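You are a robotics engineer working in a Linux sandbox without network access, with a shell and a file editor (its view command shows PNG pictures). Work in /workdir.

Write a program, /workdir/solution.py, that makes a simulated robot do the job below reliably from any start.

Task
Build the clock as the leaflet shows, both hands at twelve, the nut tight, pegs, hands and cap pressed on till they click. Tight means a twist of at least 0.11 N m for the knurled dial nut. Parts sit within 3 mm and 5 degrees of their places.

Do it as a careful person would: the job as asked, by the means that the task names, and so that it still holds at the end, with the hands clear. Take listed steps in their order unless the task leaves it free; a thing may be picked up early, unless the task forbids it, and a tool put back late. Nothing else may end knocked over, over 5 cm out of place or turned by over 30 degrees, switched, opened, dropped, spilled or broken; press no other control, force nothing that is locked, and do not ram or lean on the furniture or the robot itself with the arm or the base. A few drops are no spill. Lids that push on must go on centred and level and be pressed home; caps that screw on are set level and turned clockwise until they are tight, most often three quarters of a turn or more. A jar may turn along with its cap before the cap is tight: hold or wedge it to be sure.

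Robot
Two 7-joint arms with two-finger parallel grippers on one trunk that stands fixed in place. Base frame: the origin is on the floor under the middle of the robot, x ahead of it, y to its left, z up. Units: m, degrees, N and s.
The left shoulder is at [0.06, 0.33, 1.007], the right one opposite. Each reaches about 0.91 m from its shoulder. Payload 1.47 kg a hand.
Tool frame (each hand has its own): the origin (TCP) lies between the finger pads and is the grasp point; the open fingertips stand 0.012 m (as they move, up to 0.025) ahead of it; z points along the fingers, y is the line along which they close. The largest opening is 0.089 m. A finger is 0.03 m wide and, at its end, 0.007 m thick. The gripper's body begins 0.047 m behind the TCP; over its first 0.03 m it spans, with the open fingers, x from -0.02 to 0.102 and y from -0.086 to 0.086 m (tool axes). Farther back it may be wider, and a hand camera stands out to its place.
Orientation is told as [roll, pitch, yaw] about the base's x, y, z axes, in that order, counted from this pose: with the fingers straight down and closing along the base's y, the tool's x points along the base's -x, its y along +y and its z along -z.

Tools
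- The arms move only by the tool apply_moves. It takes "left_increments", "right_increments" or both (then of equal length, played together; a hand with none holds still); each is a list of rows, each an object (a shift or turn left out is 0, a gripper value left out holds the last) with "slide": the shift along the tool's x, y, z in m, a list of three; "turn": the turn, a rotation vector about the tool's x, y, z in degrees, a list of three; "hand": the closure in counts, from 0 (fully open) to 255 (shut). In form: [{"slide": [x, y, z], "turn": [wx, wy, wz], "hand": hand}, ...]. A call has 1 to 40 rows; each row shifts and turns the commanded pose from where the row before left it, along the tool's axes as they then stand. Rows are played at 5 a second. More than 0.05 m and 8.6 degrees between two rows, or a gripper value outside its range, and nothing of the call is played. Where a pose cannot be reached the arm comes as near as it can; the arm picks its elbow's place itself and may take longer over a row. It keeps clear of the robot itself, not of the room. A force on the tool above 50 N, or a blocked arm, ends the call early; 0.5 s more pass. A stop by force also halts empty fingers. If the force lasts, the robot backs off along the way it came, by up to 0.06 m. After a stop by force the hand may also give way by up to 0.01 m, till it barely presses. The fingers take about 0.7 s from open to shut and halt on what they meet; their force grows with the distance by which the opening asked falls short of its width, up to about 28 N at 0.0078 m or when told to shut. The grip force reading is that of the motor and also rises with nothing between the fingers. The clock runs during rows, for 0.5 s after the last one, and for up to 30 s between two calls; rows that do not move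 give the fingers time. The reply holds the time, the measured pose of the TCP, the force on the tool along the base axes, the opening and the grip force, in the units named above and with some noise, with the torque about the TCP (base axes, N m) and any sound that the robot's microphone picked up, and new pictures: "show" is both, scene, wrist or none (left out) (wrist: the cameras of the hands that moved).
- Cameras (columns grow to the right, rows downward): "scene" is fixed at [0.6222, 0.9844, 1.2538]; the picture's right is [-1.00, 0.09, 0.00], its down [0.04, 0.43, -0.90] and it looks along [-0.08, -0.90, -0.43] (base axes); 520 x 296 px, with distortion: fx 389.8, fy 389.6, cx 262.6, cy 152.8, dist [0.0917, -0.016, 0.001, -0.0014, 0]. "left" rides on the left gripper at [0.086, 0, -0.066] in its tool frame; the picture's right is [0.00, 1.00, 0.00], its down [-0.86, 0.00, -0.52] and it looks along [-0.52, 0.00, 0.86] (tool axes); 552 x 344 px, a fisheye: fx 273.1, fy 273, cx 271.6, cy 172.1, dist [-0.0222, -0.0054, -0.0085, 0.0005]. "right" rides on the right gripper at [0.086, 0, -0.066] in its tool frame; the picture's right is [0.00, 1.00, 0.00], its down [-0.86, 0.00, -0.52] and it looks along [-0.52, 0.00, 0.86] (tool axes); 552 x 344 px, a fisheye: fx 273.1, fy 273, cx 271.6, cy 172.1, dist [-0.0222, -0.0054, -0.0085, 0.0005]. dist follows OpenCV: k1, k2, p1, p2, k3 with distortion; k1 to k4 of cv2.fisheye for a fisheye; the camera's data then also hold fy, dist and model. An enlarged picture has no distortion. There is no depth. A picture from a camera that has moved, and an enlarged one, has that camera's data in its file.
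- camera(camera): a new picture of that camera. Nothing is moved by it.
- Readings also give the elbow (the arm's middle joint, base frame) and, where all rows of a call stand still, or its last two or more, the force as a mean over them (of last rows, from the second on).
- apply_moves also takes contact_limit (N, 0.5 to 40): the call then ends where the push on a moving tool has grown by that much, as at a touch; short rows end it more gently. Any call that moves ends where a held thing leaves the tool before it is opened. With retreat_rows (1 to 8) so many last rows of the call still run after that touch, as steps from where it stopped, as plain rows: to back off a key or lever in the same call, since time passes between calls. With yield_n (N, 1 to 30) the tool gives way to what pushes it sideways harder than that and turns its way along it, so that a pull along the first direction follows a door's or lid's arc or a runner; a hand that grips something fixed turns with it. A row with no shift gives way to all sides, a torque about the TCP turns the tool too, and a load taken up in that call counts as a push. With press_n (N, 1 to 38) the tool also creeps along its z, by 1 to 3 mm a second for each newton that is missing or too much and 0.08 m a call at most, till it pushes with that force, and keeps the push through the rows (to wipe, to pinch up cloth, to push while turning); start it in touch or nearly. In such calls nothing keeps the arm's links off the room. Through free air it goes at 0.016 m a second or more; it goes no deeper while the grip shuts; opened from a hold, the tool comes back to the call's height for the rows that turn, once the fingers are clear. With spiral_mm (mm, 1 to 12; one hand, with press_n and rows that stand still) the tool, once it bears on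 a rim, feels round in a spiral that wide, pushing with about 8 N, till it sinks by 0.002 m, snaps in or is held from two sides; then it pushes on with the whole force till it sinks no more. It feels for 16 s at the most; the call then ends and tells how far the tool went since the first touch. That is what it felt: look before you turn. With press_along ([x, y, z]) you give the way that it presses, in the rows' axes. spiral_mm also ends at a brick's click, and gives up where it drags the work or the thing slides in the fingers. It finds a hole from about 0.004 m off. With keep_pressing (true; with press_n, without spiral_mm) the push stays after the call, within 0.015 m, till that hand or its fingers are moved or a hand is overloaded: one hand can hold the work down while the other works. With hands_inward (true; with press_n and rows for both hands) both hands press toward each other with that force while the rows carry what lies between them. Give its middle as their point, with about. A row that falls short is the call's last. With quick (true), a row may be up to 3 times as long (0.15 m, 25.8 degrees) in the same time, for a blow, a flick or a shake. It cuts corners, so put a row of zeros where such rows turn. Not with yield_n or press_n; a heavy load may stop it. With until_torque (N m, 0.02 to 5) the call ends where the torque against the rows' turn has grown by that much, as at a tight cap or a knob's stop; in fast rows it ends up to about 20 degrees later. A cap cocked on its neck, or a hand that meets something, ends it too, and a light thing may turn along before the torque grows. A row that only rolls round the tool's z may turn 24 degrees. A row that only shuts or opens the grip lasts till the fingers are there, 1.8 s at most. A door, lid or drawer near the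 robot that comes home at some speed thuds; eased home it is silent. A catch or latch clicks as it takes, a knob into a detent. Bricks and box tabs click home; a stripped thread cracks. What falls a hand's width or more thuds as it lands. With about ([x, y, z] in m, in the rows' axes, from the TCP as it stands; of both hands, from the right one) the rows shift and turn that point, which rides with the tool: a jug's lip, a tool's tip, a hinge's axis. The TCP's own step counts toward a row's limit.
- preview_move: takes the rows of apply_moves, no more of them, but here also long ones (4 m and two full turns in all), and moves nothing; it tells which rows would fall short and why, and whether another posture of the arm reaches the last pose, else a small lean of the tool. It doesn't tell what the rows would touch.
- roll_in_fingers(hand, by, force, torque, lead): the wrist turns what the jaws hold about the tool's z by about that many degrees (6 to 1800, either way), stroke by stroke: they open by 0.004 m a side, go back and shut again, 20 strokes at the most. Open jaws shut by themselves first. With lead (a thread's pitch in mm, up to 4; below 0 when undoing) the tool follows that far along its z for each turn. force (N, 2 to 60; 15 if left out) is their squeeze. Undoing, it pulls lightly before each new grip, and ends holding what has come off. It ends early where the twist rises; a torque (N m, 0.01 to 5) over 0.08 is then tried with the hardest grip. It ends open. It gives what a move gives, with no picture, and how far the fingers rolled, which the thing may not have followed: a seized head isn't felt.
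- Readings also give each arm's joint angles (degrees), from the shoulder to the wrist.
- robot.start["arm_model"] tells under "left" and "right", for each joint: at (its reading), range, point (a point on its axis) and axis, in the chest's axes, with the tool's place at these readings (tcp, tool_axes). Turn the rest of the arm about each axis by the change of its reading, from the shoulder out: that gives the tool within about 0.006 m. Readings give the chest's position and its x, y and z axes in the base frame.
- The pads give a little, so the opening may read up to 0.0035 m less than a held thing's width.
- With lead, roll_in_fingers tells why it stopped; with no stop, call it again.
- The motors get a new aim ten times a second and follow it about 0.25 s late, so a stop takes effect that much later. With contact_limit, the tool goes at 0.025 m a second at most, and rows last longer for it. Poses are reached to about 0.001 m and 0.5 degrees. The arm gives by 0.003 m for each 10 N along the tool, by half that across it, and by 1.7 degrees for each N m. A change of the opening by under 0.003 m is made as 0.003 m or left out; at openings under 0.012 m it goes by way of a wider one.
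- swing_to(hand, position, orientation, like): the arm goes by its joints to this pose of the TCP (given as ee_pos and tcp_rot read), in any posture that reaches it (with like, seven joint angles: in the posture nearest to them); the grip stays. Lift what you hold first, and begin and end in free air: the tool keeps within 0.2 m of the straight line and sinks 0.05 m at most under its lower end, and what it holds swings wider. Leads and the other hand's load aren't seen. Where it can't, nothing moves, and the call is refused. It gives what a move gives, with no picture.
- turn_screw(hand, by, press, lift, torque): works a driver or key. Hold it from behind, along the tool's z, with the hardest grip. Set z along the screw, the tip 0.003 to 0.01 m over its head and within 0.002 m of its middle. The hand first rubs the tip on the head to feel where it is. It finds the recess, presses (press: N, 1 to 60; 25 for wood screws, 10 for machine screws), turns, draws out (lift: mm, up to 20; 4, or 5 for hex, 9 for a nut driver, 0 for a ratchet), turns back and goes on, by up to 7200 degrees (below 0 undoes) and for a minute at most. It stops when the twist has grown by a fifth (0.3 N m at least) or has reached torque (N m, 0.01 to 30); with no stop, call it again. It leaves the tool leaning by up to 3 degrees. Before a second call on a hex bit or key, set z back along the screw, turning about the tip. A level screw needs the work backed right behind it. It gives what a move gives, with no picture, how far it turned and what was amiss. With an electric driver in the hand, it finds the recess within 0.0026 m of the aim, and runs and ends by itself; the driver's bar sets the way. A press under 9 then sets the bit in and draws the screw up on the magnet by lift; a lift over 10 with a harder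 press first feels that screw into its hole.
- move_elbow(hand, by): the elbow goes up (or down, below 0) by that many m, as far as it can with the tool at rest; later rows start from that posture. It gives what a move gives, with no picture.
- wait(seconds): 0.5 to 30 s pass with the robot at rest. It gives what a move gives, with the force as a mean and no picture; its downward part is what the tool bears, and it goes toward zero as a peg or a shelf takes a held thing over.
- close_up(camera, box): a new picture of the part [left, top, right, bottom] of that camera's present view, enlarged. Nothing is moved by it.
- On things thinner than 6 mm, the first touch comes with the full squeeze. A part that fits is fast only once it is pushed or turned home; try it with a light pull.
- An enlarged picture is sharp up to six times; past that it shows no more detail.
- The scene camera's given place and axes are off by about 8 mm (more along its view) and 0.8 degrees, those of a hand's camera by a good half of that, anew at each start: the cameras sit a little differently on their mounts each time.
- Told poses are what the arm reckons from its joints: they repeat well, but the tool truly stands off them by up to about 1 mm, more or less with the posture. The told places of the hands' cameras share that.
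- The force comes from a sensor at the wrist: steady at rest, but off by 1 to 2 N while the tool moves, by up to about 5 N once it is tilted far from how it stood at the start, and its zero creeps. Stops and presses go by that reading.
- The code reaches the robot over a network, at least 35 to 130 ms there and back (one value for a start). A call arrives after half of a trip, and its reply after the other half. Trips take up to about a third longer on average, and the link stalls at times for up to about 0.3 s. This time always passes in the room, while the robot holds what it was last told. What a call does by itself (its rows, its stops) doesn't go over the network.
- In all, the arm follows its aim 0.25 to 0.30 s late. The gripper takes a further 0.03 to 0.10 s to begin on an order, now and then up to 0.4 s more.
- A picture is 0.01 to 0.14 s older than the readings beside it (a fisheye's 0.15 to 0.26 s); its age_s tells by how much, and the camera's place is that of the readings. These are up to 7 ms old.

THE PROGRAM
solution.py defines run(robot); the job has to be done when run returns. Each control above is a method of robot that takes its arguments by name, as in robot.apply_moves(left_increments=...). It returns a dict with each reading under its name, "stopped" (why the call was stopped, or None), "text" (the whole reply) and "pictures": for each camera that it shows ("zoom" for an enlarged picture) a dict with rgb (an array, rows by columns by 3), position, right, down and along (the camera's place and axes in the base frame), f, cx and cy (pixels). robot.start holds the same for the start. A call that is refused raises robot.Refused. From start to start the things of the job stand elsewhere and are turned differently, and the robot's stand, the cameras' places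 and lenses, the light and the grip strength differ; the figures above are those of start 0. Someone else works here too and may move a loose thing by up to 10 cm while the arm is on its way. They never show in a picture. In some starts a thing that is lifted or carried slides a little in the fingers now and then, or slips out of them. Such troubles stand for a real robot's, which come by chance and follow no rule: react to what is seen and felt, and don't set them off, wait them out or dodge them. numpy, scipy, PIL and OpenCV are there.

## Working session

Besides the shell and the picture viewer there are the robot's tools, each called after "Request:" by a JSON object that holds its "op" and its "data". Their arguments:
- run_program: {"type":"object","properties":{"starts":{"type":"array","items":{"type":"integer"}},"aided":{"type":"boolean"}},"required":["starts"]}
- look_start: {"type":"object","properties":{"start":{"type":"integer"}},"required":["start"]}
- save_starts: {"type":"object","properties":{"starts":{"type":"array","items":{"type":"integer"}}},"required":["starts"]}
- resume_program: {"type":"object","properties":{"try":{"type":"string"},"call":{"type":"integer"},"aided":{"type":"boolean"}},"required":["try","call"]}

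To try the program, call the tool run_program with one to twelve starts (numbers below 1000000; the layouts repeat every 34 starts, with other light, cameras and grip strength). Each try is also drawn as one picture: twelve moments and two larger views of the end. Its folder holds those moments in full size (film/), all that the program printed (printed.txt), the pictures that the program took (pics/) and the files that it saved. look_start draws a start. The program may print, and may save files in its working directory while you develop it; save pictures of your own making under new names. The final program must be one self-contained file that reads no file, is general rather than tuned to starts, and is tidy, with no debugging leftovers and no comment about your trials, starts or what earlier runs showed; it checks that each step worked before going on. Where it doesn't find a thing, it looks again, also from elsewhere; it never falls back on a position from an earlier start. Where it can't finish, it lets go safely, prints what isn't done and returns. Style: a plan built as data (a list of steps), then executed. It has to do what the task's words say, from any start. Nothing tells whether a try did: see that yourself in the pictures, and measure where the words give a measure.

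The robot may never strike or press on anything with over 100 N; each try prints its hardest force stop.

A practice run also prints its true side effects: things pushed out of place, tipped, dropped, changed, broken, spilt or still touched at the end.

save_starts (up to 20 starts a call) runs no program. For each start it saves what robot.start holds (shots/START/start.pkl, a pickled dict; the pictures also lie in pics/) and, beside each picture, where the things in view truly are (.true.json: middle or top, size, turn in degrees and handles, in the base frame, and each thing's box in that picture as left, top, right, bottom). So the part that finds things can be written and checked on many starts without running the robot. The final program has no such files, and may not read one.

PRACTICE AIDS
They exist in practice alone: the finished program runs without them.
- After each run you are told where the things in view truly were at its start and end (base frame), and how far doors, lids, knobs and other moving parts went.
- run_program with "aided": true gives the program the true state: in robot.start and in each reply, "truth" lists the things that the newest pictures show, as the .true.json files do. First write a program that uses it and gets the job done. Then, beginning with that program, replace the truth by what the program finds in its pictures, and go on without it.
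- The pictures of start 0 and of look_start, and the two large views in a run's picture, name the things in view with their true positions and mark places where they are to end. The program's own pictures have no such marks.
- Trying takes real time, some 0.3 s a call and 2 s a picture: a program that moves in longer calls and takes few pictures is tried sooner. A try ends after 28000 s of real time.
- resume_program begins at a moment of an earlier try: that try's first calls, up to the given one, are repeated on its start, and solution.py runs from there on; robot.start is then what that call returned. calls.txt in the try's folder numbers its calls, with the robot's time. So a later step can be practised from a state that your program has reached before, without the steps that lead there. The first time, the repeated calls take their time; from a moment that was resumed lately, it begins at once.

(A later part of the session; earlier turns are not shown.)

```bash
cd /workdir && cat src/c_parts.py
```

```text
# ---------------------------------------------------------------- the parts

# The kit's measures are in its own millimetres; their true size is taken from the case.
CASE_TOP, DIAL_TOP, TRAY_FLOOR, POCKET_FLOOR, MOVEMENT_TOP, SHAFT_TIP = 23.6, 27.4, 5.8, 5.8, 21.8, 58.5
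DIAL_RADIUS, RING_RADIUS, PIN_TOP = 88.75, 60.0, 13.2


def turned_part(*rings):
    """A convex piece with these (radius, height) rings."""
    return np.vstack([circle(*ring) for ring in rings])


def blade(half, root, shoulder, tip, thick):
    return np.array([[x, side * y, z] for x, y in ((root, half), (shoulder, half), (tip, 0.2))
                     for side in (-1, 1) for z in (0, thick)])


def is_upright(pose):
    return pose.R[2, 2] > 0.9


def is_lying(pose):
    return abs(pose.R[2, 2]) < 0.7


def blobs(chart, field, size, least, spacing):
    smooth = chart.blurred(chart.drawn(field), size) * chart.valid
    return chart.points(peaks(smooth, least, spacing / chart.pitch))


def round_spots(chart, field, inside, outside, least):
    """Places where the field is higher on a circle than on a wider one, nearly all the way round."""
    smooth = chart.blurred(chart.drawn(field), 0.3 * (outside - inside))
    moved = lambda by: cv2.warpAffine(smooth, np.c_[np.eye(2), -by / chart.pitch], smooth.shape[::-1],
                                      borderMode=cv2.BORDER_REPLICATE)
    steps = np.sort([moved(inside * way) - moved(outside * way) for way in circle(1, count=12)[:, :2]], axis=0)
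    return chart.points(peaks(steps[3:8].mean(axis=0) * chart.valid, least, inside / chart.pitch)[:24])


def best_heading(view, origins, probes, mm):
    """The level pose, of all headings about these origins, at which the probes read highest.

    A probe is a field, points of the part, and their weight. The origin is the middle of the first probe.
    """
    poses = [Pose(origin - R @ probes[0][1].mean(axis=0) * mm, R)
             for origin in origins for R in (spin(UP, heading) for heading in range(0, 360, 4))]
    score = sum(weight * sample(field, view.pixels(np.array([pose(mm * points) for pose in poses]))).mean(axis=1)
                for field, points, weight in probes)
    return poses[int(np.argmax(score))], score.max()


def hanger_shown(view, case, mm):
    """The share of the red hanger and post that is seen where a case of this pose has them."""
    points = case(mm * np.vstack([circle(6, 5, 8) + [97, 0, 0], block((84, 88), (-2, 2), (31,))]))
    return np.mean(sample(view.tint("red"), view.pixels(points)) * view.unhidden(points))


class Part:
    """A kind of part: its shape, which stands on z = 0, and how to tell it in a picture."""

    name, colour, pieces = "", "", []
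    rests = (TRAY_FLOOR, 0.0)      # heights at which it may lie
    spared = np.zeros((0, 3))      # points of it that the fingers keep off
    plain = 18.0                   # its likeness in a plain view
    side, keyed, soft = "right", False, False

    def __init__(self, mm):
        self.mm = mm

    def field(self, view):
        return view.tint(self.colour)

    def layers(self, view, pose):
        """Pairs of a field and the pieces whose outline shows in it."""
        return [(self.field(view), self.pieces)]

    @property
    def extent(self):
        """The radius of a ball about its origin that holds it, with some room."""
        return np.linalg.norm(np.vstack(self.pieces), axis=1).max() * self.mm + 0.01

    def must_tip(self, pose):
        return not is_upright(pose)

    def convinces(self, views, pose):
        """Whether what was fitted is this part and not something like it."""
        return self.likeness(views, pose) > 0.4 * self.plain

    def solid(self, pose, pieces=None):
        return [pose(piece * self.mm) for piece in pieces or self.pieces]

    def chart(self, view, middle, height, half):
        pitch = max(0.35 * MM, 1 / view.scale_at(middle))
        return Chart(view, Pose(middle + height * self.mm * UP), half, pitch)

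    def likeness(self, views, pose):
        """By how much the fields fall across the outline, summed along it."""
        total = 0.0
        for view in views:
            step = 1.5 * MM * view.scale_at(pose.p)
            for field, pieces in self.layers(view, pose):
                solid = self.solid(pose, pieces)
                ends, shares, normals = outline(view, solid, step)
                pixels = view.pixels(between(solid, ends, shares))
                total += np.sum(sample(field, pixels - step * normals) - sample(field, pixels + step * normals))
        return total / len(views)

    def fit(self, views, pose, spread):
        """The pose that fits the pictures, and how well; spread is along the pose's own axes (mm, degrees)."""
        def shape(pieces):
            return lambda x: self.solid(pose.nudged(x), pieces)

        spread = np.maximum(spread, 1e-3) * np.repeat([MM, np.pi / 180], 3)
        sights = [(view, field, shape(pieces)) for view in views for field, pieces in self.layers(view, pose)]
        x, quality = fit_outline(sights, np.zeros(6), spread)
        return pose.nudged(x), quality

    def fit_at_rest(self, views, pose):
        """Like fit, for a part that lies somewhere; its height is free only if there are several views."""
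        upright, several = np.abs(pose.R[2]) > 0.7, len(views) > 1
        return self.fit(views, pose, np.r_[np.where(upright, 3.0 * several, 3.0),
                                           np.where(upright, 8.0, 1.5 * several)])

    def sightings(self, views, middle, half, rests, tries, may_rest=lambda pose, rest: True):
        """The poses at which the part may lie about a point of the table, each with its quality, the best first."""
        guesses = [guess for rest in rests for guess in self.guesses(views[-1], middle + rest * self.mm * UP, half)
                   if may_rest(guess, rest)]
        groups = []
        for guess in sorted(guesses, key=lambda guess: -self.likeness(views, guess)):
            group = next((group for group in groups if apart(group[0].p, guess.p) < 0.011), None)
            groups.append([guess]) if group is None else group.append(guess)
        merit = lambda fit: fit[1] * self.likeness(views, fit[0])
        return sorted((max((self.fit_at_rest(views, guess) for guess in group[:tries]), key=merit)
                       for group in groups[:12]), key=merit, reverse=True)


class Movement(Part):
    name, colour, width, height = "movement", "red", 52.8, 16.0
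    side, keyed, plain = "left", True, 42.0
    body = block((-28.5, 28.5), (-25.5, 25.5), (0, 16))
    label = block((18.4, 29.2), (-10.4, 10.4), (15.9, 16))
    tab = block((28, 39.7), (-9.4, 9.4), (0, 5.7))
    shaft = [cylinder(3.6, 16, 30), cylinder(2.7, 30, 39), turned_part((1.6, 39), (1.6, 52), (1.1, 52.5))]
    pieces, spared = [body, label, tab, *shaft], block((35, 39), range(-9, 10, 3), (3, 5.7))

    def layers(self, view, pose):
        return [(self.field(view), [self.label, self.tab]), (view.light, self.shaft)]

    def guesses(self, view, floor, half):
        red, brass = self.field(view), view.tint("wood", ("grey",))
        chart, found = self.chart(view, floor, 16, half + 0.025), []
        probes = [(red, block((20, 24, 28), (-8, 0, 8), (16,)), 1), (red, block((32, 38), (-7, 7), (5,)), 0.5),
                  (red, block((20, 26), (-14, 14), (16,)), -0.5), (red, block((14,), (-8, 0, 8), (16,)), -0.5),
                  (brass, circle(2.8, 22, 6), 0.7), (brass, circle(15, 16, 8), -1)]
        for spot in blobs(chart, red, 5 * MM, 0.3, 0.02)[:4]:
            origins = spot + MM * block(range(-9, 10, 3), range(-9, 10, 3), (0,))
            pose, score = best_heading(view, origins, probes, self.mm)
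            found += [pose] * int(score > 1.0)
        return found


class Shaft(Part):
    """The movement, told by the brass of its shaft alone."""

    name, pieces, rests = "movement", Movement.shaft[::2], (TRAY_FLOOR,)
    width, height, plain = 3.2, 52.5, 34.0

    def field(self, view):
        return view.tint("yellow", ("grey", "red"))

    def guesses(self, view, floor, half):
        return [Pose(floor + shift) for shift in MM * block(range(-14, 15, 2), range(-14, 15, 2), (0,))]


class Sleeve(Part):
    """The movement's white sleeve, seen against the dial's sun or against brass."""

    pieces = [cylinder(2.7, 37, 45), cylinder(1.6, 45, SHAFT_TIP)]

    def field(self, view):
        return view.tint("grey", ("yellow",))


class Dial(Part):
    name, side, thickness = "dial", "left", 3.8
    rests, pieces = (38.6,), [cylinder(DIAL_RADIUS, 0, thickness)]
    holes = ring_places(np.array([0, 0, thickness, RING_RADIUS, 0]))

    def fit_holes(self, view, pose, spread=(20, 20, 20, 5, 5, 10)):
        """Its pose from its twelve holes, starting from a guess."""
        holes, spread, x = self.holes * self.mm, np.array(spread) * np.repeat([MM, np.pi / 180], 3), np.zeros(6)
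        for slack in (0.014, 0.003):
            face = pose.nudged(x) @ Pose(self.thickness * self.mm * UP)
            seen = dark_holes(Chart(view, face, 0.1, 0.3 * MM), 2.9 * self.mm)
            hours, found = match(pose.nudged(x)(holes), seen, slack)
            if len(hours) < 6:
                raise Trouble("the dial is not where it should be")
            misses = lambda x: (view.pixels(pose.nudged(x)(holes[hours])) - view.pixels(seen[found])).ravel()
            x = least_squares(lambda x: np.r_[misses(x), x / spread], x, x_scale=spread, loss="soft_l1").x
        return pose.nudged(x)

    def guesses(self, view, floor, half):
        holes = dark_holes(Chart(view, Pose(floor + self.thickness * self.mm * UP), half, 0.5 * MM), 2.9 * self.mm)
        found = []
        for ring in rings_among(holes, 8):
            headings = ring[4] + np.arange(0, 360, 30)
            scores = [self.signs_of_twelve(view, ring, heading) for heading in headings]
            log('twelve', np.round(scores, 2))
            if max(scores) > 0.4:
                middle = view.pose.p + (ring[:3] - view.pose.p) * RING_RADIUS * self.mm / ring[3]
                found.append(Pose(middle - self.thickness * self.mm * UP, spin(UP, headings[np.argmax(scores)])))
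        return found

    @staticmethod
    def signs_of_twelve(view, ring, heading):
        """How plainly the rim has a dark notch at this heading and the blue wave opposite."""
        rim = ring[:3] + ring[3] * 84 / RING_RADIUS * np.array([level(heading + turn)
                                                                for turn in (0, -7, 7, 155, 180, 205)])
        seen, pixels = view.unhidden(rim), view.pixels(rim)
        light, blue = sample(view.light, pixels), sample(view.tint("blue", ("grey",)), pixels) * seen
        return max(light[1:3].min() - light[0], 0) * seen[:3].all() + blue[3:].mean()


class RoundPart(Part):
    radius, height, contrast = 0.0, 0.0, 0.25

    @property
    def pieces(self):
        return [cylinder(self.radius, 0, self.height)]

    @property
    def width(self):
        return 2 * self.radius

    def guesses(self, view, floor, half):
        chart = self.chart(view, floor, self.height / 2, half)
        spots = round_spots(chart, self.field(view), (self.radius - 2) * self.mm,
                            (self.radius + 2.5) * self.mm, self.contrast)
        return [Pose(spot - self.height / 2 * self.mm * UP) for spot in spots]

    def centred(self, view, spot, floor, height, axis):
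        """The pose with its z along the axis whose middle is so high, on the line of sight to the spot."""
        middle = view.on_plane(view.pixels(spot), floor + height * self.mm * UP)
        return Pose(middle - self.height / 2 * self.mm * axis, axes_about(axis, UP))

    def overturned(self, pose):
        return pose @ Pose(self.height * self.mm * UP, spin([1, 0, 0], 180))

    def on_its_side(self, view, spot, floor, headings=range(-90, 90, 15)):
        return [self.centred(view, spot, floor, self.radius, level(heading)) for heading in headings]


class RubberWasher(RoundPart):
    name, radius, height, rests, contrast = "rubber washer", 12.0, 1.8, (PIN_TOP, TRAY_FLOOR, 0.0), 0.12
    side, soft = "left", True

    def field(self, view):
        return -view.light


class BrassWasher(RoundPart):
    name, radius, height, rests = "brass washer", 9.9, 1.6, (PIN_TOP, TRAY_FLOOR, 0.0)
    side, plain = "left", 28.0

    def field(self, view):
        return view.warmth


class Stub(RoundPart):
    """A part that is thick enough to lie on its side."""

    colour = "yellow"

    def guesses(self, view, floor, half):
        spots = blobs(self.chart(view, floor, self.radius, half), view.tint(self.colour), 3 * MM, 0.3, 0.012)[:4]
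        return super().guesses(view, floor, half) + [
            pose for spot in spots for pose in self.on_its_side(view, spot, floor)]


class Nut(Stub):
    name, radius, height, plain = "nut", 9.6, 7.9, 27.0

    def field(self, view):
        return view.warmth


class Cap(Stub):
    name, radius, height = "cap", 6.0, 9.0

    def fit_at_rest(self, views, pose):
        """It stands on its top if its hole shows."""
        pose, quality = super().fit_at_rest(views, pose)
        middle, around = (sample(views[-1].light, views[-1].pixels(pose(self.mm * points))) for points in (
            block((-1.2, 0, 1.2), (-1.2, 0, 1.2), (self.height,)), circle(4, self.height)))
        log('  cap hole %.2f' % (np.median(around) - np.sort(middle)[1]))
        if len(views) > 1 and is_upright(pose) and np.sort(middle)[1] < np.median(around) - 0.2:
            pose = self.overturned(pose)
        return pose, quality


class Peg(RoundPart):
    """Its origin is under the head, and its z runs from the stem to the head."""

    radius, height, stem, stem_width, socket = 6.0, 9.5, 12.0, 4.7, 14.0
    pieces = [turned_part((6, 0), (6, 8.6), (5.1, 9.5)), turned_part((1.3, -12), (2.35, -10.9), (2.35, 0))]

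    def __init__(self, mm, colour):
        self.mm, self.colour, self.name = mm, colour, colour + " peg"

    def must_tip(self, pose):
        return not is_lying(pose)

    def layers(self, view, pose):
        return [(self.field(view), self.pieces[:1] if is_upright(pose) else self.pieces)]

    def convinces(self, views, pose):
        """The cap has no stem, and a hand's blade is longer than one."""
        axis = pose(block((0,), (0,), (4, -9.5, -19, -27)) * self.mm)
        head, stem, *beyond = np.median([sample(self.field(view), view.pixels(axis)) for view in views], axis=0)
        return super().convinces(views, pose) and (is_upright(pose) or stem > 0.4 * head > min(beyond))

    def guesses(self, view, floor, half):
        found = []
        for spot in blobs(self.chart(view, floor, self.radius, half), self.field(view), 3 * MM, 0.3, 0.008)[:10]:
            found += self.on_its_side(view, spot, floor, range(0, 360, 15)) + [
                self.centred(view, spot, floor, self.socket + self.height / 2, UP),
                self.centred(view, spot, floor, self.height / 2, -UP)]
        return found


class Crown(Part):
    """A peg's head or the cap as the hand that holds it sees it: the side is pale, the upper edge is plain."""

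    def __init__(self, part):
        self.mm, self.colour, edge = part.mm, part.colour, part.height - 0.9
        self.pieces = [cylinder(part.radius, edge - 0.1, edge), cylinder(part.radius, 0, edge)]

    def layers(self, view, pose):
        tint = view.tint(self.colour, ("grey", "blue"))
        return [(self.field(view), self.pieces[:1]), (np.minimum(tint, 0.4), self.pieces[1:])]


class Gleam(Part):
    """A brass part as it looks from straight above, where it mirrors the light."""

    def __init__(self, part):
        self.mm, self.pieces = part.mm, part.pieces

    def field(self, view):
        return view.light


class Hand(RoundPart):
    """Its origin is under the hub, and its x runs along the blade."""

    blade, keyed, plain, spared = None, True, 45.0, block(range(12, 31, 3), (0,), (2,))

    @property
    def pieces(self):
        return [cylinder(self.radius, 0, self.height), self.blade]

    def fit(self, views, pose, spread):
        """The blade may have swung about the round hub."""
        swung = [pose @ Pose(R=spin(UP, angle)) for angle in range(-45, 46, 3)]
        return super().fit(views, max(swung, key=lambda each: self.likeness(views, each)), spread)

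    def guesses(self, view, floor, half):
        field, found = self.field(view), []
        along = np.linspace(12, self.blade[:, 0].max() - 8, 6)
        probes = [(field, circle(self.radius - 2, self.height / 2, 8), 1), (field, block(along, (0,), (1,)), 1),
                  (field, block(along[2:], (-8, 8), (1,)), -1), (field, circle(self.radius + 4, 3, 8)[1:], -1)]
        for spot in blobs(self.chart(view, floor, self.height / 2, half), field, 4 * MM, 0.25, 0.012)[:6]:
            pose, score = best_heading(view, spot + MM * block((-3, 0, 3), (-3, 0, 3), (0,)), probes, self.mm)
            found += [pose, self.overturned(pose)] * int(score > 0.7)
        return found


class HourHand(Hand):
    name, colour, radius, height, blade = "hour hand", "red", 7.9, 7.0, blade(3.8, 5, 25, 33.3, 2.4)


class MinuteHand(Hand):
    name, colour, radius, height, blade = "minute hand", "blue", 6.75, 6.3, blade(2.9, 5, 43, 51, 1.5)
```

```bash
cd /workdir && cat src/d_grips.py
```

```text
# ---------------------------------------------------------------- choosing a grip

def ceiling(view, scale):
    """How high above the table what each pixel shows may reach: a tray's rim, a socket, or anything else."""
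    size = int(10 * MM * scale) | 1
    broad = cv2.morphologyEx(binary_fill_holes(view.colourful()).astype(np.uint8), cv2.MORPH_OPEN,
                             cv2.getStructuringElement(cv2.MORPH_ELLIPSE, (size, size)))
    painted = np.max([view.tint(colour) for colour in PALETTE if colour not in ("grey", "wood")], axis=0) > 0.4
    return np.where(painted, 60.0, TRAY_FLOOR + np.where(broad, Peg.socket, 5.5))


def surroundings(views, part, pose, table):
    """Points on the things round a part: what is colourful in all views, the last of them from above."""
    solid, top, count = part.solid(pose), views[-1], 0
    floor = np.r_[pose.p[:2], np.vstack(solid)[:, 2].min()]
    across, up = np.arange(-45, 45.1, 1.25), np.arange(1, 29, 1.0)
    cells = floor + MM * np.stack(np.meshgrid(across, across, up), axis=-1)
    filled = sample(top.silhouette(solid, 0.8 * MM), top.pixels(cells)) < 0.5
    filled &= cells[..., 2] < table + part.mm * sample(ceiling(top, top.scale_at(floor)), top.pixels(cells))
    for view in views:
        pixels = view.pixels(cells)
        filled &= ~view.shows(pixels) | (sample(view.colourful(), pixels) > 0.5)
        count = count + view.shows(pixels)
    filled = binary_opening(filled & (count > 1), np.ones((2, 2, 2)))
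    return cells[filled & ~binary_erosion(filled)]


def pinch(point, heading, tilt, width, back=None):
    """The tool's pose at which the pads' lower corners stand either side of a point, so far behind it."""
    R = lean(heading, tilt)
    back = 3 * MM * np.cos(np.radians(2 * tilt)) if back is None else back
    lift = 31 * MM * np.sin(np.radians(max(-tilt, 0)))
    return Pose(point - back * level(heading) + lift * UP - R @ [-15 * MM, 0.0, tip_reach(width)], R)


class Grip:
    """A way to hold a part: its pose in the tool's frame, its width there, and how awkward that is."""

    def __init__(self, part, pose, tool, width, room, cost=0.0, tips=False):
        self.part, self.held, self.width = part, tool.inverse() @ pose, width
        self.opening, self.cost, self.tips, self.source = width + room, cost, tips, pose
        self.ready = False             # whether the part can be fitted from this grip

    def tool(self, pose):
        """Where the tool is when the part has this pose."""
        return pose @ self.held.inverse()

    def upright(self, point, heading):
        """Where the tool is when it leans toward the heading and the part stands upright at the point."""
        R = lean(heading, np.degrees(np.arctan2(self.held.R[0, 2], -self.held.R[2, 2])))
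        return Pose(point - R @ self.held.p, R)


ROOMS = ((9 * MM, 0.0), (4.5 * MM, 0.5))


def upright_grips(part, pose, heading, lows, tilts, back=None):
    """Grips across a part that stands as it is to end; lows and tilts are listed from the best on."""
    width, turns = part.width * part.mm, range(-80, 81, 20) if part.keyed else range(-165, 181, 15)
    return [Grip(part, pose, pinch(pose.p + low * MM * UP, heading + turn, tilt, width, back), width, room,
                 cost + abs(turn) / 100 + 0.3 * lows.index(low) + 0.2 * tilts.index(tilt))
            for turn in turns for low in lows for tilt in tilts for room, cost in ROOMS]


def stem_grips(peg, pose):
    """Grips on the stem of a lying peg that leave its head free for the other hand."""
    width, heading = peg.stem_width * peg.mm, heading_of(pose.R[:, 2])
    return [Grip(peg, pose, pinch(pose.p - 4.8 * peg.mm * UP, heading, 0, width, (31 + gap) * MM),
                 width, 0.8 * room, cost + 0.15 * gap) for gap in (2.5, 5) for room, cost in ROOMS]


def contacts(points, heading):
    """Where two pads that close across the heading first touch a solid with these corners."""
    across = np.outer((-1, 1), points @ level(heading + 90))
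    return np.array([points[side > side.max() - 0.3 * MM].mean(axis=0) for side in across])


def ways_to_pinch(part, pose):
    """Headings across which a part can be pinched, each with the two contacts, the floor under them and a cost."""
    solid, lying = part.solid(pose), is_lying(pose)
    body = np.vstack(solid) if lying else solid[0]
    axis, floor = heading_of(pose.R[:, 2 if lying else 0]), body[:, 2].min()
    ways = [(axis + turn, contacts(body, axis + turn), floor, 0.4 * (lying and turn % 90 > 0))
            for turn in range(0, 360, 15)]
    if isinstance(part, Peg) and not is_upright(pose):
        stem = pose(part.mm * circle(part.stem_width / 2, -8 if lying else -6))
        ways += [(axis + turn, contacts(stem, axis + turn), floor if lying else pose.p[2], 0.0)
                 for turn in range(0, 360, 180 if lying else 15)]
    return ways


# Leans of the tool, each with how far behind the contacts the pads' lower corners stand (mm).
STANCES = ((0, 15), (0, 4), (0, 27), (-5, 4), (13, 2.5), (27, 2), (45, 0))


def loose_grips(part, pose, bearing):
    """Grips that do to carry a part to a free place; some of them can tip it over there."""
    grips, body = [], part.solid(pose)[0]
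    for heading, touch, floor, cost in ways_to_pinch(part, pose):
        width, span = np.abs((touch[1] - touch[0]) @ np.column_stack([level(heading + 90), level(heading)]))
        tips = not is_lying(pose) or abs(wrap(heading - heading_of(pose.R[:, 2]))) < 1
        for (tilt, back), low in product(STANCES, (1.2, 3.2, 5.5) if width > 6 * MM else (1.2,)):
            tool = pinch(np.r_[touch.mean(axis=0)[:2], floor + low * MM], heading, tilt, width,
                         back * MM + span / 2 * np.sign(15 - back))
            on_pads = (np.abs(tool.local(touch)) < [14 * MM, 1, tip_reach(width) - 0.3 * MM]).all()
            if on_pads and gap_to_boxes(tool.local(body), finger_boxes(width + MM)) > 0:
                awkward = cost + abs(wrap(heading - bearing)) / 400 + abs(back - 15) / 50 + abs(tilt) / 80 + low / 8
                grips += [Grip(part, pose, tool, width, room, awkward + more, tips and tilt < 0)
                          for room, more in ROOMS]
    return grips


def footprint(grip, pose):
    """Points of a part and of the fingertips that open round it."""
    finger = MM * np.vstack([block(np.linspace(-16, 16, 5), (0, 8), (0, -12)), block((-9, 0, 9), (13,), (-12,))])
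    fingers = np.vstack([on_finger(finger, grip.opening, sign) for sign in (-1, 1)])
    corners = np.vstack([piece[::max(1, len(piece) // 8)] for piece in grip.part.solid(pose)])
    return np.vstack([grip.tool(pose)(fingers), *np.linspace(pose.p, corners, 4)])


def clearance(grip, things):
    """How far the hand stays from the nearest of the points while it closes for a grip."""
    tool = grip.tool(grip.source)
    boxes = np.vstack([hand_boxes(grip.opening), finger_boxes(grip.width + 2 * MM)])
    low = np.array([lowest(tool, box[None]) for box in boxes]) < things[:, 2].max(initial=0) + 5 * MM
    return gap_to_boxes(tool.local(things), boxes[low])


def best_grip(arm, grips, things, least):
    """The grip within reach that keeps best clear of the things, if by the least gap; else None."""
    best, most = None, -np.inf
    for grip in sorted(grips, key=lambda grip: grip.cost):
        if 2.0 - grip.cost <= most:
            break
        if arm.reaches(grip.tool(grip.source)):
            gap = clearance(grip, things)
            worth = min(gap / MM, 2.0) - grip.cost
            if gap >= least and worth > most and arm.can_take(grip.tool(grip.source)):
                best, most = grip, worth
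    return best
```

```bash
cd /workdir && cat src/e_bench.py
```

```text
# ---------------------------------------------------------------- the work place

# Offsets at which to feel for a hole, the nearest first, in units of their spacing.
FEELERS = [np.zeros(3)] + [ring * level(60 * (k + 0.5) / ring) for ring in (1, 2) for k in range(6 * ring)]


class Bench:
    """What is known of the table and the clock, and the ways of handling things on them.

    Each arm keeps its own idea of the clock's pose, as the arms' errors differ; its origin is on the table.
    """

    def __init__(self, robot):
        self.left, self.right = self.arms = Arm(robot, "left"), Arm(robot, "right")
        self.left.clock = self.right.clock = Pose([0.68, 0.0, 0.74])
        self.mm, self.middle = MM, None
        self.face, self.pegs = CASE_TOP, {}
        self.landmark = None           # the part by which the shaft is told, and its height
        self.dial = None               # the dial's pose while it waits on its stand
        self.laid = {}                 # where a part was last put down or missed
        self.misses = []               # the tool's poses at grips that failed
        self.seen = {"left": [], "right": []}

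    def other(self, arm):
        return self.right if arm is self.left else self.left

    def on_table(self, arm, point, height=0.0):
        return np.r_[point[:2], arm.clock.p[2] + height * self.mm]

    def on_clock(self, arm, height):
        return arm.clock + height * self.mm * UP

    def hole(self, arm, hour):
        return arm.clock(self.mm * (RING_RADIUS * level(-30 * hour) + DIAL_TOP * UP))

    def tray(self, side):
        """The middle of the parts that were seen on one side."""
        return np.median(self.seen[side] or [self.middle + [-0.05, 0.3 if side == "left" else -0.3, 0]], axis=0)

    # -- getting about

    def travel(self, arm, goal, **options):
        """Up, across and down."""
        if apart(goal.p, arm.pose.p) > 0.02 or np.linalg.norm(arm.pose.turn_to(goal)) > 10:
            arm.swing(goal, arm.clock.p[2] + 0.095)
        return arm.move(goal, **{"rest": 3, "step": 0.025, **options})

    def park(self, arm):
        """Takes an arm out of the other's way; the dial waits over the place that it came from."""
        rest = Pose([0.46, np.copysign(0.48, arm.shoulder[1]), arm.shoulder[2]], lean(0, 25))
        if arm.grip and isinstance(arm.grip.part, Dial):
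            arm.move(arm.grip.tool(arm.grip.source) + 0.06 * UP, step=0.025)
        elif np.linalg.norm(arm.pose.p - rest.p) > 0.02:
            self.travel(arm, rest, rest=1)

    def use(self, arm):
        """Makes room for an arm."""
        self.park(self.other(arm))
        return arm

    def arm_for(self, point):
        beside = point[1] - self.right.clock.p[1]
        if abs(beside) > 0.09:
            return self.use(self.left if beside > 0 else self.right)
        return self.use(min(self.arms, key=lambda arm: apart(arm.shoulder, point)))

    def look_from(self, arm, point, distance, tilt=20.0, above=12.0, aside=0.0, turn=0.0):
        """Brings the camera over a point, leaning further where the reach asks for it."""
        for more in sorted(range(-30, 40, 3), key=abs):
            pose = arm.aim(point, distance, arm.bearing(point) + turn, tilt + more, above, aside)
            if arm.reaches(pose) and lowest(pose, hand_boxes(arm.opening)) > arm.clock.p[2] + 0.075:
                return self.travel(arm, pose)
        raise OutOfSight("a place cannot be looked at")

    # -- the clock

    def heading_by_hanger(self, view, ring, table):
        """The heading of twelve o'clock, where the red hanger is; None if that is not seen."""
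        scores = [hanger_shown(view, Pose([*ring[:2], table], spin(UP, ring[4] + 30 * hour)), ring[3] / RING_RADIUS)
                  for hour in range(12)]
        return ring[4] + 30 * np.argmax(scores) if max(scores) > 0.25 else None

    def calibrate_arm(self, arm):
        """Seeks the case, and learns from it the camera's mount, the table's height and the kit's size."""
        self.use(arm)
        for shift in [(0, 0), (0, -0.12), (0, 0.12), (-0.1, 0), (0.1, 0)]:
            spot = self.other(arm).clock.p + [*shift, 0.02]
            self.look_from(arm, spot, 0.33, 25, 5)
            view = arm.view(spot, 0.2)
            for ring in rings_among(dark_holes(Chart(view, Pose(spot), 0.22, 0.5 * MM), 2.7 * MM), 8):
                if self.heading_by_hanger(view, ring, ring[2] - CASE_TOP * MM) is None:
                    continue
                ring = calibrate(arm, ring)
                self.mm = 0.995 * ring[3] / RING_RADIUS
                table = ring[2] - CASE_TOP * self.mm + 1.2 * MM
                self.look_from(arm, ring[:3], 0.28)
                view = arm.view(ring[:3], 0.14)
                around = view.pixels(np.r_[ring[:2], table] + circle(88 * self.mm))
                grey = np.median([sample(view.rgb[..., c], around) for c in range(3)], axis=1)
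                arm.grey = arm.grey * grey / grey.mean()
                heading = self.heading_by_hanger(view, ring, table)
                if heading is not None:
                    arm.clock = Pose([*ring[:2], table], spin(UP, heading))
                    self.middle = arm.clock.p
                    log('calibrated', arm.side, pstr(arm.clock), self.mm)
                    return arm.jaws(0.03)
        raise Trouble("the case is not found")

    def see_clock(self, arm, view):
        """Finds the clock in a view by its holes and pegs; tells whether that worked."""
        face = self.on_clock(arm, self.face).p
        marks = [dark_holes(Chart(view, Pose(face), 0.22, 0.5 * MM), 2.75 * self.mm)]
        for colour in set(self.pegs.values()):
            heads = Chart(view, Pose(face + Peg.height / 2 * self.mm * UP), 0.22, 0.5 * MM)
            marks.append(blobs(heads, view.tint(colour), 4 * MM, 0.3, 0.01)[:16] - heads.plane.p + face)
        before = heading_of(arm.clock.R[:, 0])
        for ring in sorted(rings_among(np.vstack(marks), 7), key=lambda ring: apart(ring[:3], face)):
            heading = self.heading_by_hanger(view, ring, arm.clock.p[2])
            if heading is None and apart(ring[:3], face) < 0.01:
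                heading = before + wrap(ring[4] - before, 30)
            if heading is not None and abs(ring[3] / self.mm / RING_RADIUS - 1) < 0.03:
                shift = self.on_table(arm, ring) - arm.clock.p
                log('clock', arm.side, mm3(shift), round(wrap(heading), 2))
                for each in self.arms:
                    each.clock = Pose(each.clock.p + shift, spin(UP, heading))
                return True
        return False

    def sight_clock(self, arm):
        """Looks at the clock, and round about if it has been moved; returns the view."""
        self.use(arm)
        for shift in [(0, 0), (0, 0.08), (0, -0.08), (-0.08, 0), (0.06, 0)]:
            spot = self.on_clock(arm, self.face).p + [*shift, 0]
            self.look_from(arm, spot, 0.27)
            view = arm.view(spot, 0.16 if any(shift) else 0.125)
            show(view, [], 'clock')
            if self.see_clock(arm, view):
                return view
        raise Trouble("the clock is not found")

    def obstacles(self, arm):
        """Points on the clock as it stands and on the waiting dial, for the hand to keep clear of."""
        radius = DIAL_RADIUS if self.face == DIAL_TOP else 71.2
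        rings = [circle(r, self.face - 1, int(2 * r)) for r in np.arange(radius, 48, -6)]
        posts = [block((0, 83, 90), (-3, 3), range(6, 32, 5)), block((0,), (0,), range(32, 60, 4))]
        pegs = [RING_RADIUS * level(-30 * hour) + circle(Peg.radius, DIAL_TOP + height, 12)
                for hour in self.pegs for height in (4, Peg.height)]
        waiting = [self.dial(self.mm * circle(DIAL_RADIUS, Dial.thickness, 180))] if self.dial else []
        return np.vstack([arm.clock(self.mm * np.vstack(rings + posts + pegs)), *waiting])

    def find_shaft(self, arm):
        """The foot of the shaft, by a close look from where the arm is, or else by one at the whole clock."""
        part, height = self.landmark
        view = arm.view(self.on_clock(arm, 45).p, 0.025)
        pose, quality = part.fit([view], self.on_clock(arm, height), (2, 2, 0, 0, 0, 2))
        log('shaft', mm3(pose.p - self.on_clock(arm, height).p), round(quality, 2))
        show(view, [part.solid(pose)], 'shaft')
        if quality < 0.4:
            self.sight_clock(arm)
            return arm.clock.p
        return self.on_table(arm, pose.p)

    # -- finding parts

    def is_built_in(self, arm, point):
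        """Whether what is seen at a point is the hanger or something that is fitted already."""
        places = [arm.clock(np.array([97, 0, 0]) * self.mm), arm.clock.p]
        return any(apart(point, place) < 0.012 for place in places + [self.hole(arm, hour) for hour in self.pegs])

    def rests_at(self, arm, part, point):
        if self.face == DIAL_TOP and apart(point, arm.clock.p) < DIAL_RADIUS * self.mm:
            return (DIAL_TOP,)
        if apart(point, arm.clock.p) < 71.2 * self.mm:
            return CASE_TOP, POCKET_FLOOR
        return part.rests

    def overview(self, spot):
        arm = self.arm_for(spot)
        self.look_from(arm, self.on_table(arm, spot), 0.31, 16, 15)
        return arm, arm.view(self.on_table(arm, spot), 0.15)

    def spot(self, arm, view, part, middle):
        """The poses in an overview at which the part seems to lie, each after its doubts, the best first."""
        rests = {*part.rests, *self.rests_at(arm, part, arm.clock.p)}
        found = []
        for pose, quality in part.sightings([view], self.on_table(arm, middle), 0.14, rests, 1,
                                            lambda pose, rest: rest in self.rests_at(arm, part, pose.p)):
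            log('  spot', part.name, mm3(pose.p), round(quality, 2), round(part.likeness([view], pose), 1))
            plainness = part.likeness([view], pose) / part.plain
            if (quality > 0.45 or plainness > 0.8) and not self.is_built_in(arm, pose.p):
                faint = plainness < 0.65 or quality < 0.45
                failures = sum(apart(miss.p, pose.p) < 0.025 for miss in self.misses)
                found.append((faint + 0.5 * failures + 0.2 * (quality < 0.8) + 0.1 * (not is_upright(pose)), pose))
                if not faint and all(apart(pose.p, old) > 0.015 for old in self.seen[arm.side]):
                    self.seen[arm.side].append(pose.p)
        return sorted(found, key=lambda entry: entry[0])

    def candidates(self, part):
        """Places to look for a part: where it was left, its side of the table, then all the rest."""
        first = self.laid.pop(part.name, None)
        if first is not None:
            yield first
        spots = self.middle + block((-0.11, 0.07), np.arange(-0.54, 0.55, 0.18), (0,))
        near = self.tray(part.side) if first is None else first
        spots = spots[np.argsort(apart(spots, near))]
        for middles in ([near, *spots[:4]], spots[4:], spots[:8] + [-0.05, 0.08, 0]):
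            doubtful = []
            for middle in middles:
                try:
                    arm, view = self.overview(middle)
                except OutOfSight:
                    continue
                show(view, [], 'over')
                for doubts, pose in self.spot(arm, view, part, middle)[:3]:
                    if doubts < 1:
                        yield pose.p
                    elif all(apart(pose.p, other) > 0.01 for other in doubtful):
                        doubtful.append(pose.p)
            yield from doubtful[:5]

    def inspect(self, arm, part, spot):
        """Looks at a place from three sides; returns the part's pose there and the things round it, or None."""
        rests, views = self.rests_at(arm, part, spot), []
        middle = self.on_table(arm, spot, rests[0] + 6)
        for tilt, aside in ((38, 30), (38, -30), (16, 0)):
            self.look_from(arm, middle, 0.22, tilt, 15, aside)
            views.append(arm.view(middle, 0.045 + part.extent))
        for pose, quality in part.sightings(views, self.on_table(arm, spot), 0.025, rests, 3)[:1]:
            log('inspect', part.name, pstr(pose), 'tilt %.0f' % angle_between(pose.R[:, 2], UP), round(quality, 2), round(part.likeness(views, pose), 1))
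            show(views[-1], [part.solid(pose)], 'inspect')
            afloat = part.height < 2 and np.abs((pose.p[2] - arm.clock.p[2]) / self.mm - rests).min() > 2.5
            if quality > 0.5 and part.convinces(views, pose) and not (afloat or self.is_built_in(arm, pose.p)):
                things = [self.obstacles(arm), pose(part.spared * self.mm)]
                if rests == part.rests:
                    things.append(surroundings(views, part, pose, arm.clock.p[2]))
                return pose, np.vstack(things)
        return None

    def find(self, part):
        for spot in self.candidates(part):
            arm = self.arm_for(spot)
            with suppress(OutOfSight):
                found = self.inspect(arm, part, spot)
                if found:
                    return (arm, *found)
        raise Trouble(f"no {part.name} is found")

    def find_dial(self):
        """Notes where the dial waits; returns the arm that looks at it."""
        part = Dial(self.mm)
        for shift in [(0.04, 0.32), (0.04, 0.42), (0.04, 0.22), (-0.06, 0.32), (0.12, 0.32), (0, 0.1)]:
            spot = self.middle + [*shift, 0]
            for _ in range(3):
                arm, view = self.overview(spot)
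                show(view, [], 'dial')
                poses = part.guesses(view, self.on_table(arm, spot, part.rests[0]), 0.2)
                if not poses:
                    break
                if apart(poses[0].p, spot) < 0.03:
                    self.dial = part.fit_holes(view, poses[0])
                    log('dial', pstr(self.dial), (self.dial.p[2] - arm.clock.p[2]) / self.mm)
                    return arm
                spot = poses[0].p
        raise Trouble("the dial is not found")

    def beyond_dial(self, points):
        """How far outside the waiting dial's rim some points lie."""
        return apart(points, self.dial.p) - DIAL_RADIUS * self.mm if self.dial else np.inf

    # -- handling parts

    def check_hold(self, arm):
        if not arm.holds():
            raise Trouble(f"the {arm.grip.part.name} is not in the fingers")

    def pick(self, arm, grip, lift=0.018):
        part, pose = grip.part, grip.source
        self.laid[part.name] = pose.p
        self.travel(arm, grip.tool(pose) + 0.035 * UP, opening=grip.opening)
        view = arm.view(pose.p, part.extent)
        closer, quality = part.fit_at_rest([view], pose)
        log('close', mm3(closer.p - pose.p), round(quality, 2), 'w %.1f' % (grip.width * 1000), 'cost %.2f' % grip.cost, pstr(grip.held))
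        show(view, [part.solid(closer)], 'close')
        if quality < 0.3 or apart(closer.p, pose.p) > 3.5 * MM:
            raise Trouble(f"the {part.name} has moved")
        tool = grip.tool(closer if quality > 0.55 else pose)
        self.misses.append(tool)
        arm.settle(tool + 0.018 * UP, 0.4 * MM, 3)
        if arm.lower(tool, 3, 3 * MM) > (3.5 if part.height < 2 else 2.0) * MM:
            raise Trouble(f"something is in the way of the {part.name}")
        idle = arm.force
        arm.jaws(0.915 * grip.width if part.soft else 0, rest=1 + 3 * part.soft)
        log('picked', mm3(arm.pose.p - tool.p), 'w %.1f' % (arm.opening * 1000), arm.force, arm.squeeze)
        grip.held.p += arm.pose.local(tool.p) * [1, 0, 1]
        if not grip.ready:
            grip.width = min(grip.width, max(arm.opening, part.height * self.mm))
        arm.grip = grip
        self.check_hold(arm)
        arm.shift(4 * MM * UP, step=2 * MM, rest=3)
        log('weight', np.round(idle - arm.force, 1))
        if idle[2] - arm.force[2] > 2.0:
            arm.shift(-3 * MM * UP, step=MM)
            self.release(arm)
            raise Trouble(f"the fingers hold more than the {part.name}")
        arm.shift((lift - 4 * MM) * UP, step=5 * MM, rest=0)
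        self.check_hold(arm)
        self.misses.pop()

    def look_in_hand(self, arm, part, spread):
        """Corrects the held part's pose in the fingers by a picture."""
        self.check_hold(arm)
        held = arm.grip.held
        view = arm.hand_view(held.p, part.extent)
        seen, quality = part.fit([view], held, spread)
        log('in hand', mm3(seen.p - held.p), np.round(held.turn_to(seen), 1), round(quality, 2))
        show(view, [part.solid(seen)], 'hand')
        if quality > 0.5:
            arm.grip.held = seen
        return quality

    def free_room(self, arm):
        """A chart of the place where this arm's parts have lain, and the distance to the nearest thing in it."""
        middle = self.on_table(arm, self.tray(arm.side) + [0.04, 0, 0], TRAY_FLOOR)
        self.look_from(self.use(arm), middle, 0.3, 16, 15)
        view = arm.view(middle, 0.19)
        chart = Chart(view, Pose(middle + 4 * MM * UP), 0.19, MM)
        taken = binary_opening(chart.drawn(view.colourful()) > 0.5, np.ones((2, 2)))
        taken |= (apart(chart.grid, arm.clock.p) < 0.115) | (self.beyond_dial(chart.grid) < 0.015)
        return chart, distance_transform_edt(~taken & view.unhidden(chart.grid)) * chart.pitch

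    def lay_down(self, arm, chart, room, tip=0.0):
        """Puts what the arm holds on the roomiest place, tipped by so many degrees."""
        grip, part, options = arm.grip, arm.grip.part, []
        tool = grip.tool(grip.source)
        tilt = np.degrees(np.arctan2(tool.R[2, 0], -tool.R[2, 2])) + tip
        shifts = MM * block(range(-50, 91, 5), range(-140, 141, 5), (0,))
        places = self.on_table(arm, chart.plane.p, TRAY_FLOOR) + shifts
        for turn in range(-90, 91, 10):
            pose = Pose(R=lean(arm.bearing(chart.plane.p) + turn, tilt) @ grip.held.R)
            pose = pose + -np.vstack(part.solid(pose))[:, 2].min() * UP
            lying = isinstance(part, Peg) and is_lying(pose)
            grips = [grip] + (stem_grips(part, pose)[:1] if lying else [])
            prints = np.vstack([footprint(each, pose) for each in grips])
            gaps = sample(room, chart.cells(places[:, None] + prints)).min(axis=1)
            askew = angle_between(pose.R[:, 0], arm.clock.R[:, 0]) / 10 if part.keyed else abs(turn) / 90
            askew += lying * (angle_between(pose.R[:, 2], level(arm.bearing(chart.plane.p))) / 80) ** 4
            worths = np.minimum(gaps / MM, 10) - 25 * np.linalg.norm(shifts, axis=1) - askew
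            options += [(worths[best], pose + places[best]) for best in np.argsort(-worths)[:200:4]]
        blocked = []
        for _, pose in sorted(options, key=lambda option: -option[0]):
            if (arm.reaches(grip.tool(pose) + [0.008, 0, -0.008]) and apart(pose.p, arm.shoulder) < 0.7
                    and all(apart(pose.p, place) > 0.02 for place in blocked)):
                self.travel(arm, grip.tool(pose) + 0.03 * UP, rest=1)
                self.check_hold(arm)
                height = arm.lower(grip.tool(pose) + -0.009 * UP, step=2.5 * MM) - 0.009
                log('laid', mm3(pose.p), 'worth %.1f' % _, mm3(arm.pose.p - grip.tool(pose).p))
                if height < 3 * MM or len(blocked) > 2:
                    self.laid[part.name] = pose.p
                    return self.release(arm)
                blocked.append(pose.p)
                arm.rise(0.04)
        raise Trouble(f"there is no free place for the {part.name}")

    def release(self, arm, room=7 * MM):
        arm.grip = None
        arm.jaws(min(arm.opening + room, WIDEST))
        arm.rise(0.045)

    def choose(self, arm, grips, things, least):
        """The best of the grips; those that have failed once count less, and after that not at all."""
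        for grip in grips:
            tool = grip.tool(grip.source)
            grip.cost += sum(apart(miss.p, tool.p) < 6 * MM and np.linalg.norm(miss.turn_to(tool)) < 8
                             for miss in self.misses) ** 4
        return best_grip(arm, [grip for grip in grips if grip.cost < 16], things, least)

    def relocate(self, arm, part, pose, things):
        """Carries a part to a free place, and tips it there if it lies on a wrong face."""
        grips = lambda: loose_grips(part, pose, arm.bearing(pose.p))
        tipping = self.choose(arm, [grip for grip in grips() if grip.tips and part.must_tip(pose)], things, 0)
        grip = tipping or self.choose(arm, grips(), things, -3 * MM)
        if grip is None:
            self.misses.append(pose)
            raise Trouble(f"the {part.name} cannot be gripped")
        log('relocate', 'tips' if tipping else '', 'gap %.1f' % (1000 * clearance(grip, things)))
        room = self.free_room(arm)
        self.pick(arm, grip)
        self.lay_down(arm, *room, 60 if tipping else 0)

    def take(self, part, ready_grips):
        """Picks a part up by one of the grips that ready_grips(arm, pose) lists; returns the arm."""
        for arm in self.arms:
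            if arm.grip and arm.grip.ready:
                return self.use(arm)
            if arm.grip:
                self.lay_down(arm, *self.free_room(arm))
        for _ in range(5):
            arm, pose, things = self.find(part)
            grip = self.choose(arm, ready_grips(arm, pose), things, 0.9 * MM)
            if grip:
                grip.ready = True
                self.pick(arm, grip)
                return arm
            self.relocate(arm, part, pose, things)
        raise Trouble(f"the {part.name} does not come to lie so that it can be taken")

    def hand_over(self, giver, tilt):
        """The other hand takes, by its head and leaning so much, the peg that the giver holds by its stem."""
        taker, peg = self.other(giver), giver.grip.part
        sign, width = np.sign(taker.shoulder[1]), peg.width * self.mm
        offer = spin([0, 1, 0], -30) @ lean(90 * sign, 45 + tilt / 2)

        def taking(pose):
            axes = Pose(pose.p, axes_about(pose.R[:, 2], -offer[:, 2]))
            return Grip(peg, axes, axes @ pinch(2 * MM * UP, 0, tilt, width), width, 11 * MM)

        over_tray = self.on_table(giver, self.tray(giver.side), 100)
        for place in np.linspace([0.6, *over_tray[1:]], [0.56, 0.0, over_tray[2]], 12):
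            tool = Pose(place - offer @ giver.grip.held.p, offer)
            grip = taking(tool @ giver.grip.held)
            if giver.reaches(tool) and taker.stretch(grip.tool(grip.source)) < 0.515:
                break
        self.travel(giver, tool + -0.05 * offer[:, 2])
        if self.look_in_hand(giver, peg, (0.3, 2, 2, 3, 2, 0)) < 0.3:
            giver.grip.ready = False
            raise Trouble(f"the {peg.name} sits badly in the fingers")
        grip = taking(tool @ giver.grip.held + (taker.clock.p - giver.clock.p))
        axis = grip.source.R[:, 2]
        self.travel(taker, grip.tool(grip.source) + (0.05 * axis + [0, 0.05 * sign, 0]), opening=grip.opening, rest=1)
        giver.move(tool, step=0.02)
        pose = giver.pose @ giver.grip.held + (taker.clock.p - giver.clock.p)
        taker.move(taking(pose).tool(taking(pose).source) + 0.018 * axis, step=0.015, rest=3)
        view = taker.view(pose.p, 0.025)
        seen, quality = peg.fit([view], pose, (2, 2, 0.5, 1, 1, 0))
        log('meet', mm3(pose.p), mm3(pose.local(seen.p)), round(quality, 2), 'tilt', tilt, giver.joints, taker.joints)
        show(view, [peg.solid(seen)], 'meet')
        grip = taking(seen if quality > 0.5 else pose)
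        taker.move(grip.tool(grip.source), step=4 * MM, contact_limit=4)
        self.check_hold(giver)
        taker.jaws(0)
        log('taken', mm3(taker.pose.p - grip.tool(grip.source).p), 'w %.1f' % (taker.opening * 1000), taker.force)
        grip.held.p += taker.pose.local(grip.tool(grip.source).p) * [1, 0, 1]
        taker.grip, grip.ready, grip.source = grip, True, Pose()
        self.check_hold(taker)
        giver.jaws(0.014)
        giver.grip = None
        giver.move(giver.pose + -0.02 * axis, giver.pose + -(0.02 * axis + 0.08 * offer[:, 2]), step=0.015)
        return self.use(taker)

    def feel_in(self, arm, goal, start, through, spacing):
        """Lowers a held part from start toward the goal, trying round about until it gets under through."""
        for offset in FEELERS:
            target = goal + spacing * offset
            arm.settle(target + start * UP, 0.3 * MM, 4)
            height = arm.lower(target)
            if height > through and apart(arm.pose.p, target.p) > 0.6 * MM:
                height = arm.lower(Pose([*arm.pose.p[:2], goal.p[2]], goal.R), 3.5)
            log('feel', mm3(spacing * offset), mm3(arm.pose.p - target.p), 'through %.1f' % (through * 1000))
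            if height < through:
                return height
            self.check_hold(arm)
            start = height + 2 * MM
        arm.grip.ready = False
        raise Trouble(f"the {arm.grip.part.name} does not go into place")

    def push_home(self, arm, top, opening, travel):
        """Presses on a part with the fingertips until it clicks; top is where its top's middle is when home."""
        for tilt in range(10, 60, 3):
            goal = pinch(top, arm.bearing(top), tilt, opening, back=0.5 * MM)
            if arm.reaches(goal + -0.025 * UP):
                break
        self.travel(arm, goal + (travel + 0.02) * UP, opening=opening)
        arm.settle(goal + (travel + 2 * MM) * UP, 0.4 * MM, 3)
        height = arm.lower(goal + -3 * MM * UP) - 3 * MM
        log('fingertips', 'tilt', tilt, 'height %.1f' % (height * 1000))
        height -= arm.press(38, height + 3 * MM, goal.local(top))
        arm.rise(0.04)
        return height

    def recover(self):
        """After a trouble: notes what the hands no longer hold, and lifts them clear."""
        for arm in self.arms:
            arm.pause()
            if arm.grip and not arm.holds():
                self.laid[arm.grip.part.name], arm.grip = arm.pose.p, None
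            if not arm.grip and arm.squeeze > 5:
                arm.jaws(min(arm.opening + 7 * MM, WIDEST))
        if apart(self.left.pose.p, self.right.pose.p) < 0.15:
            for arm in self.arms:
                arm.shift(-0.06 * arm.pose.R[:, 2], step=0.015)
        for arm in self.arms:
            arm.rise(max(0.0, arm.clock.p[2] + 0.095 - lowest(arm.pose, finger_boxes(arm.opening))))
```

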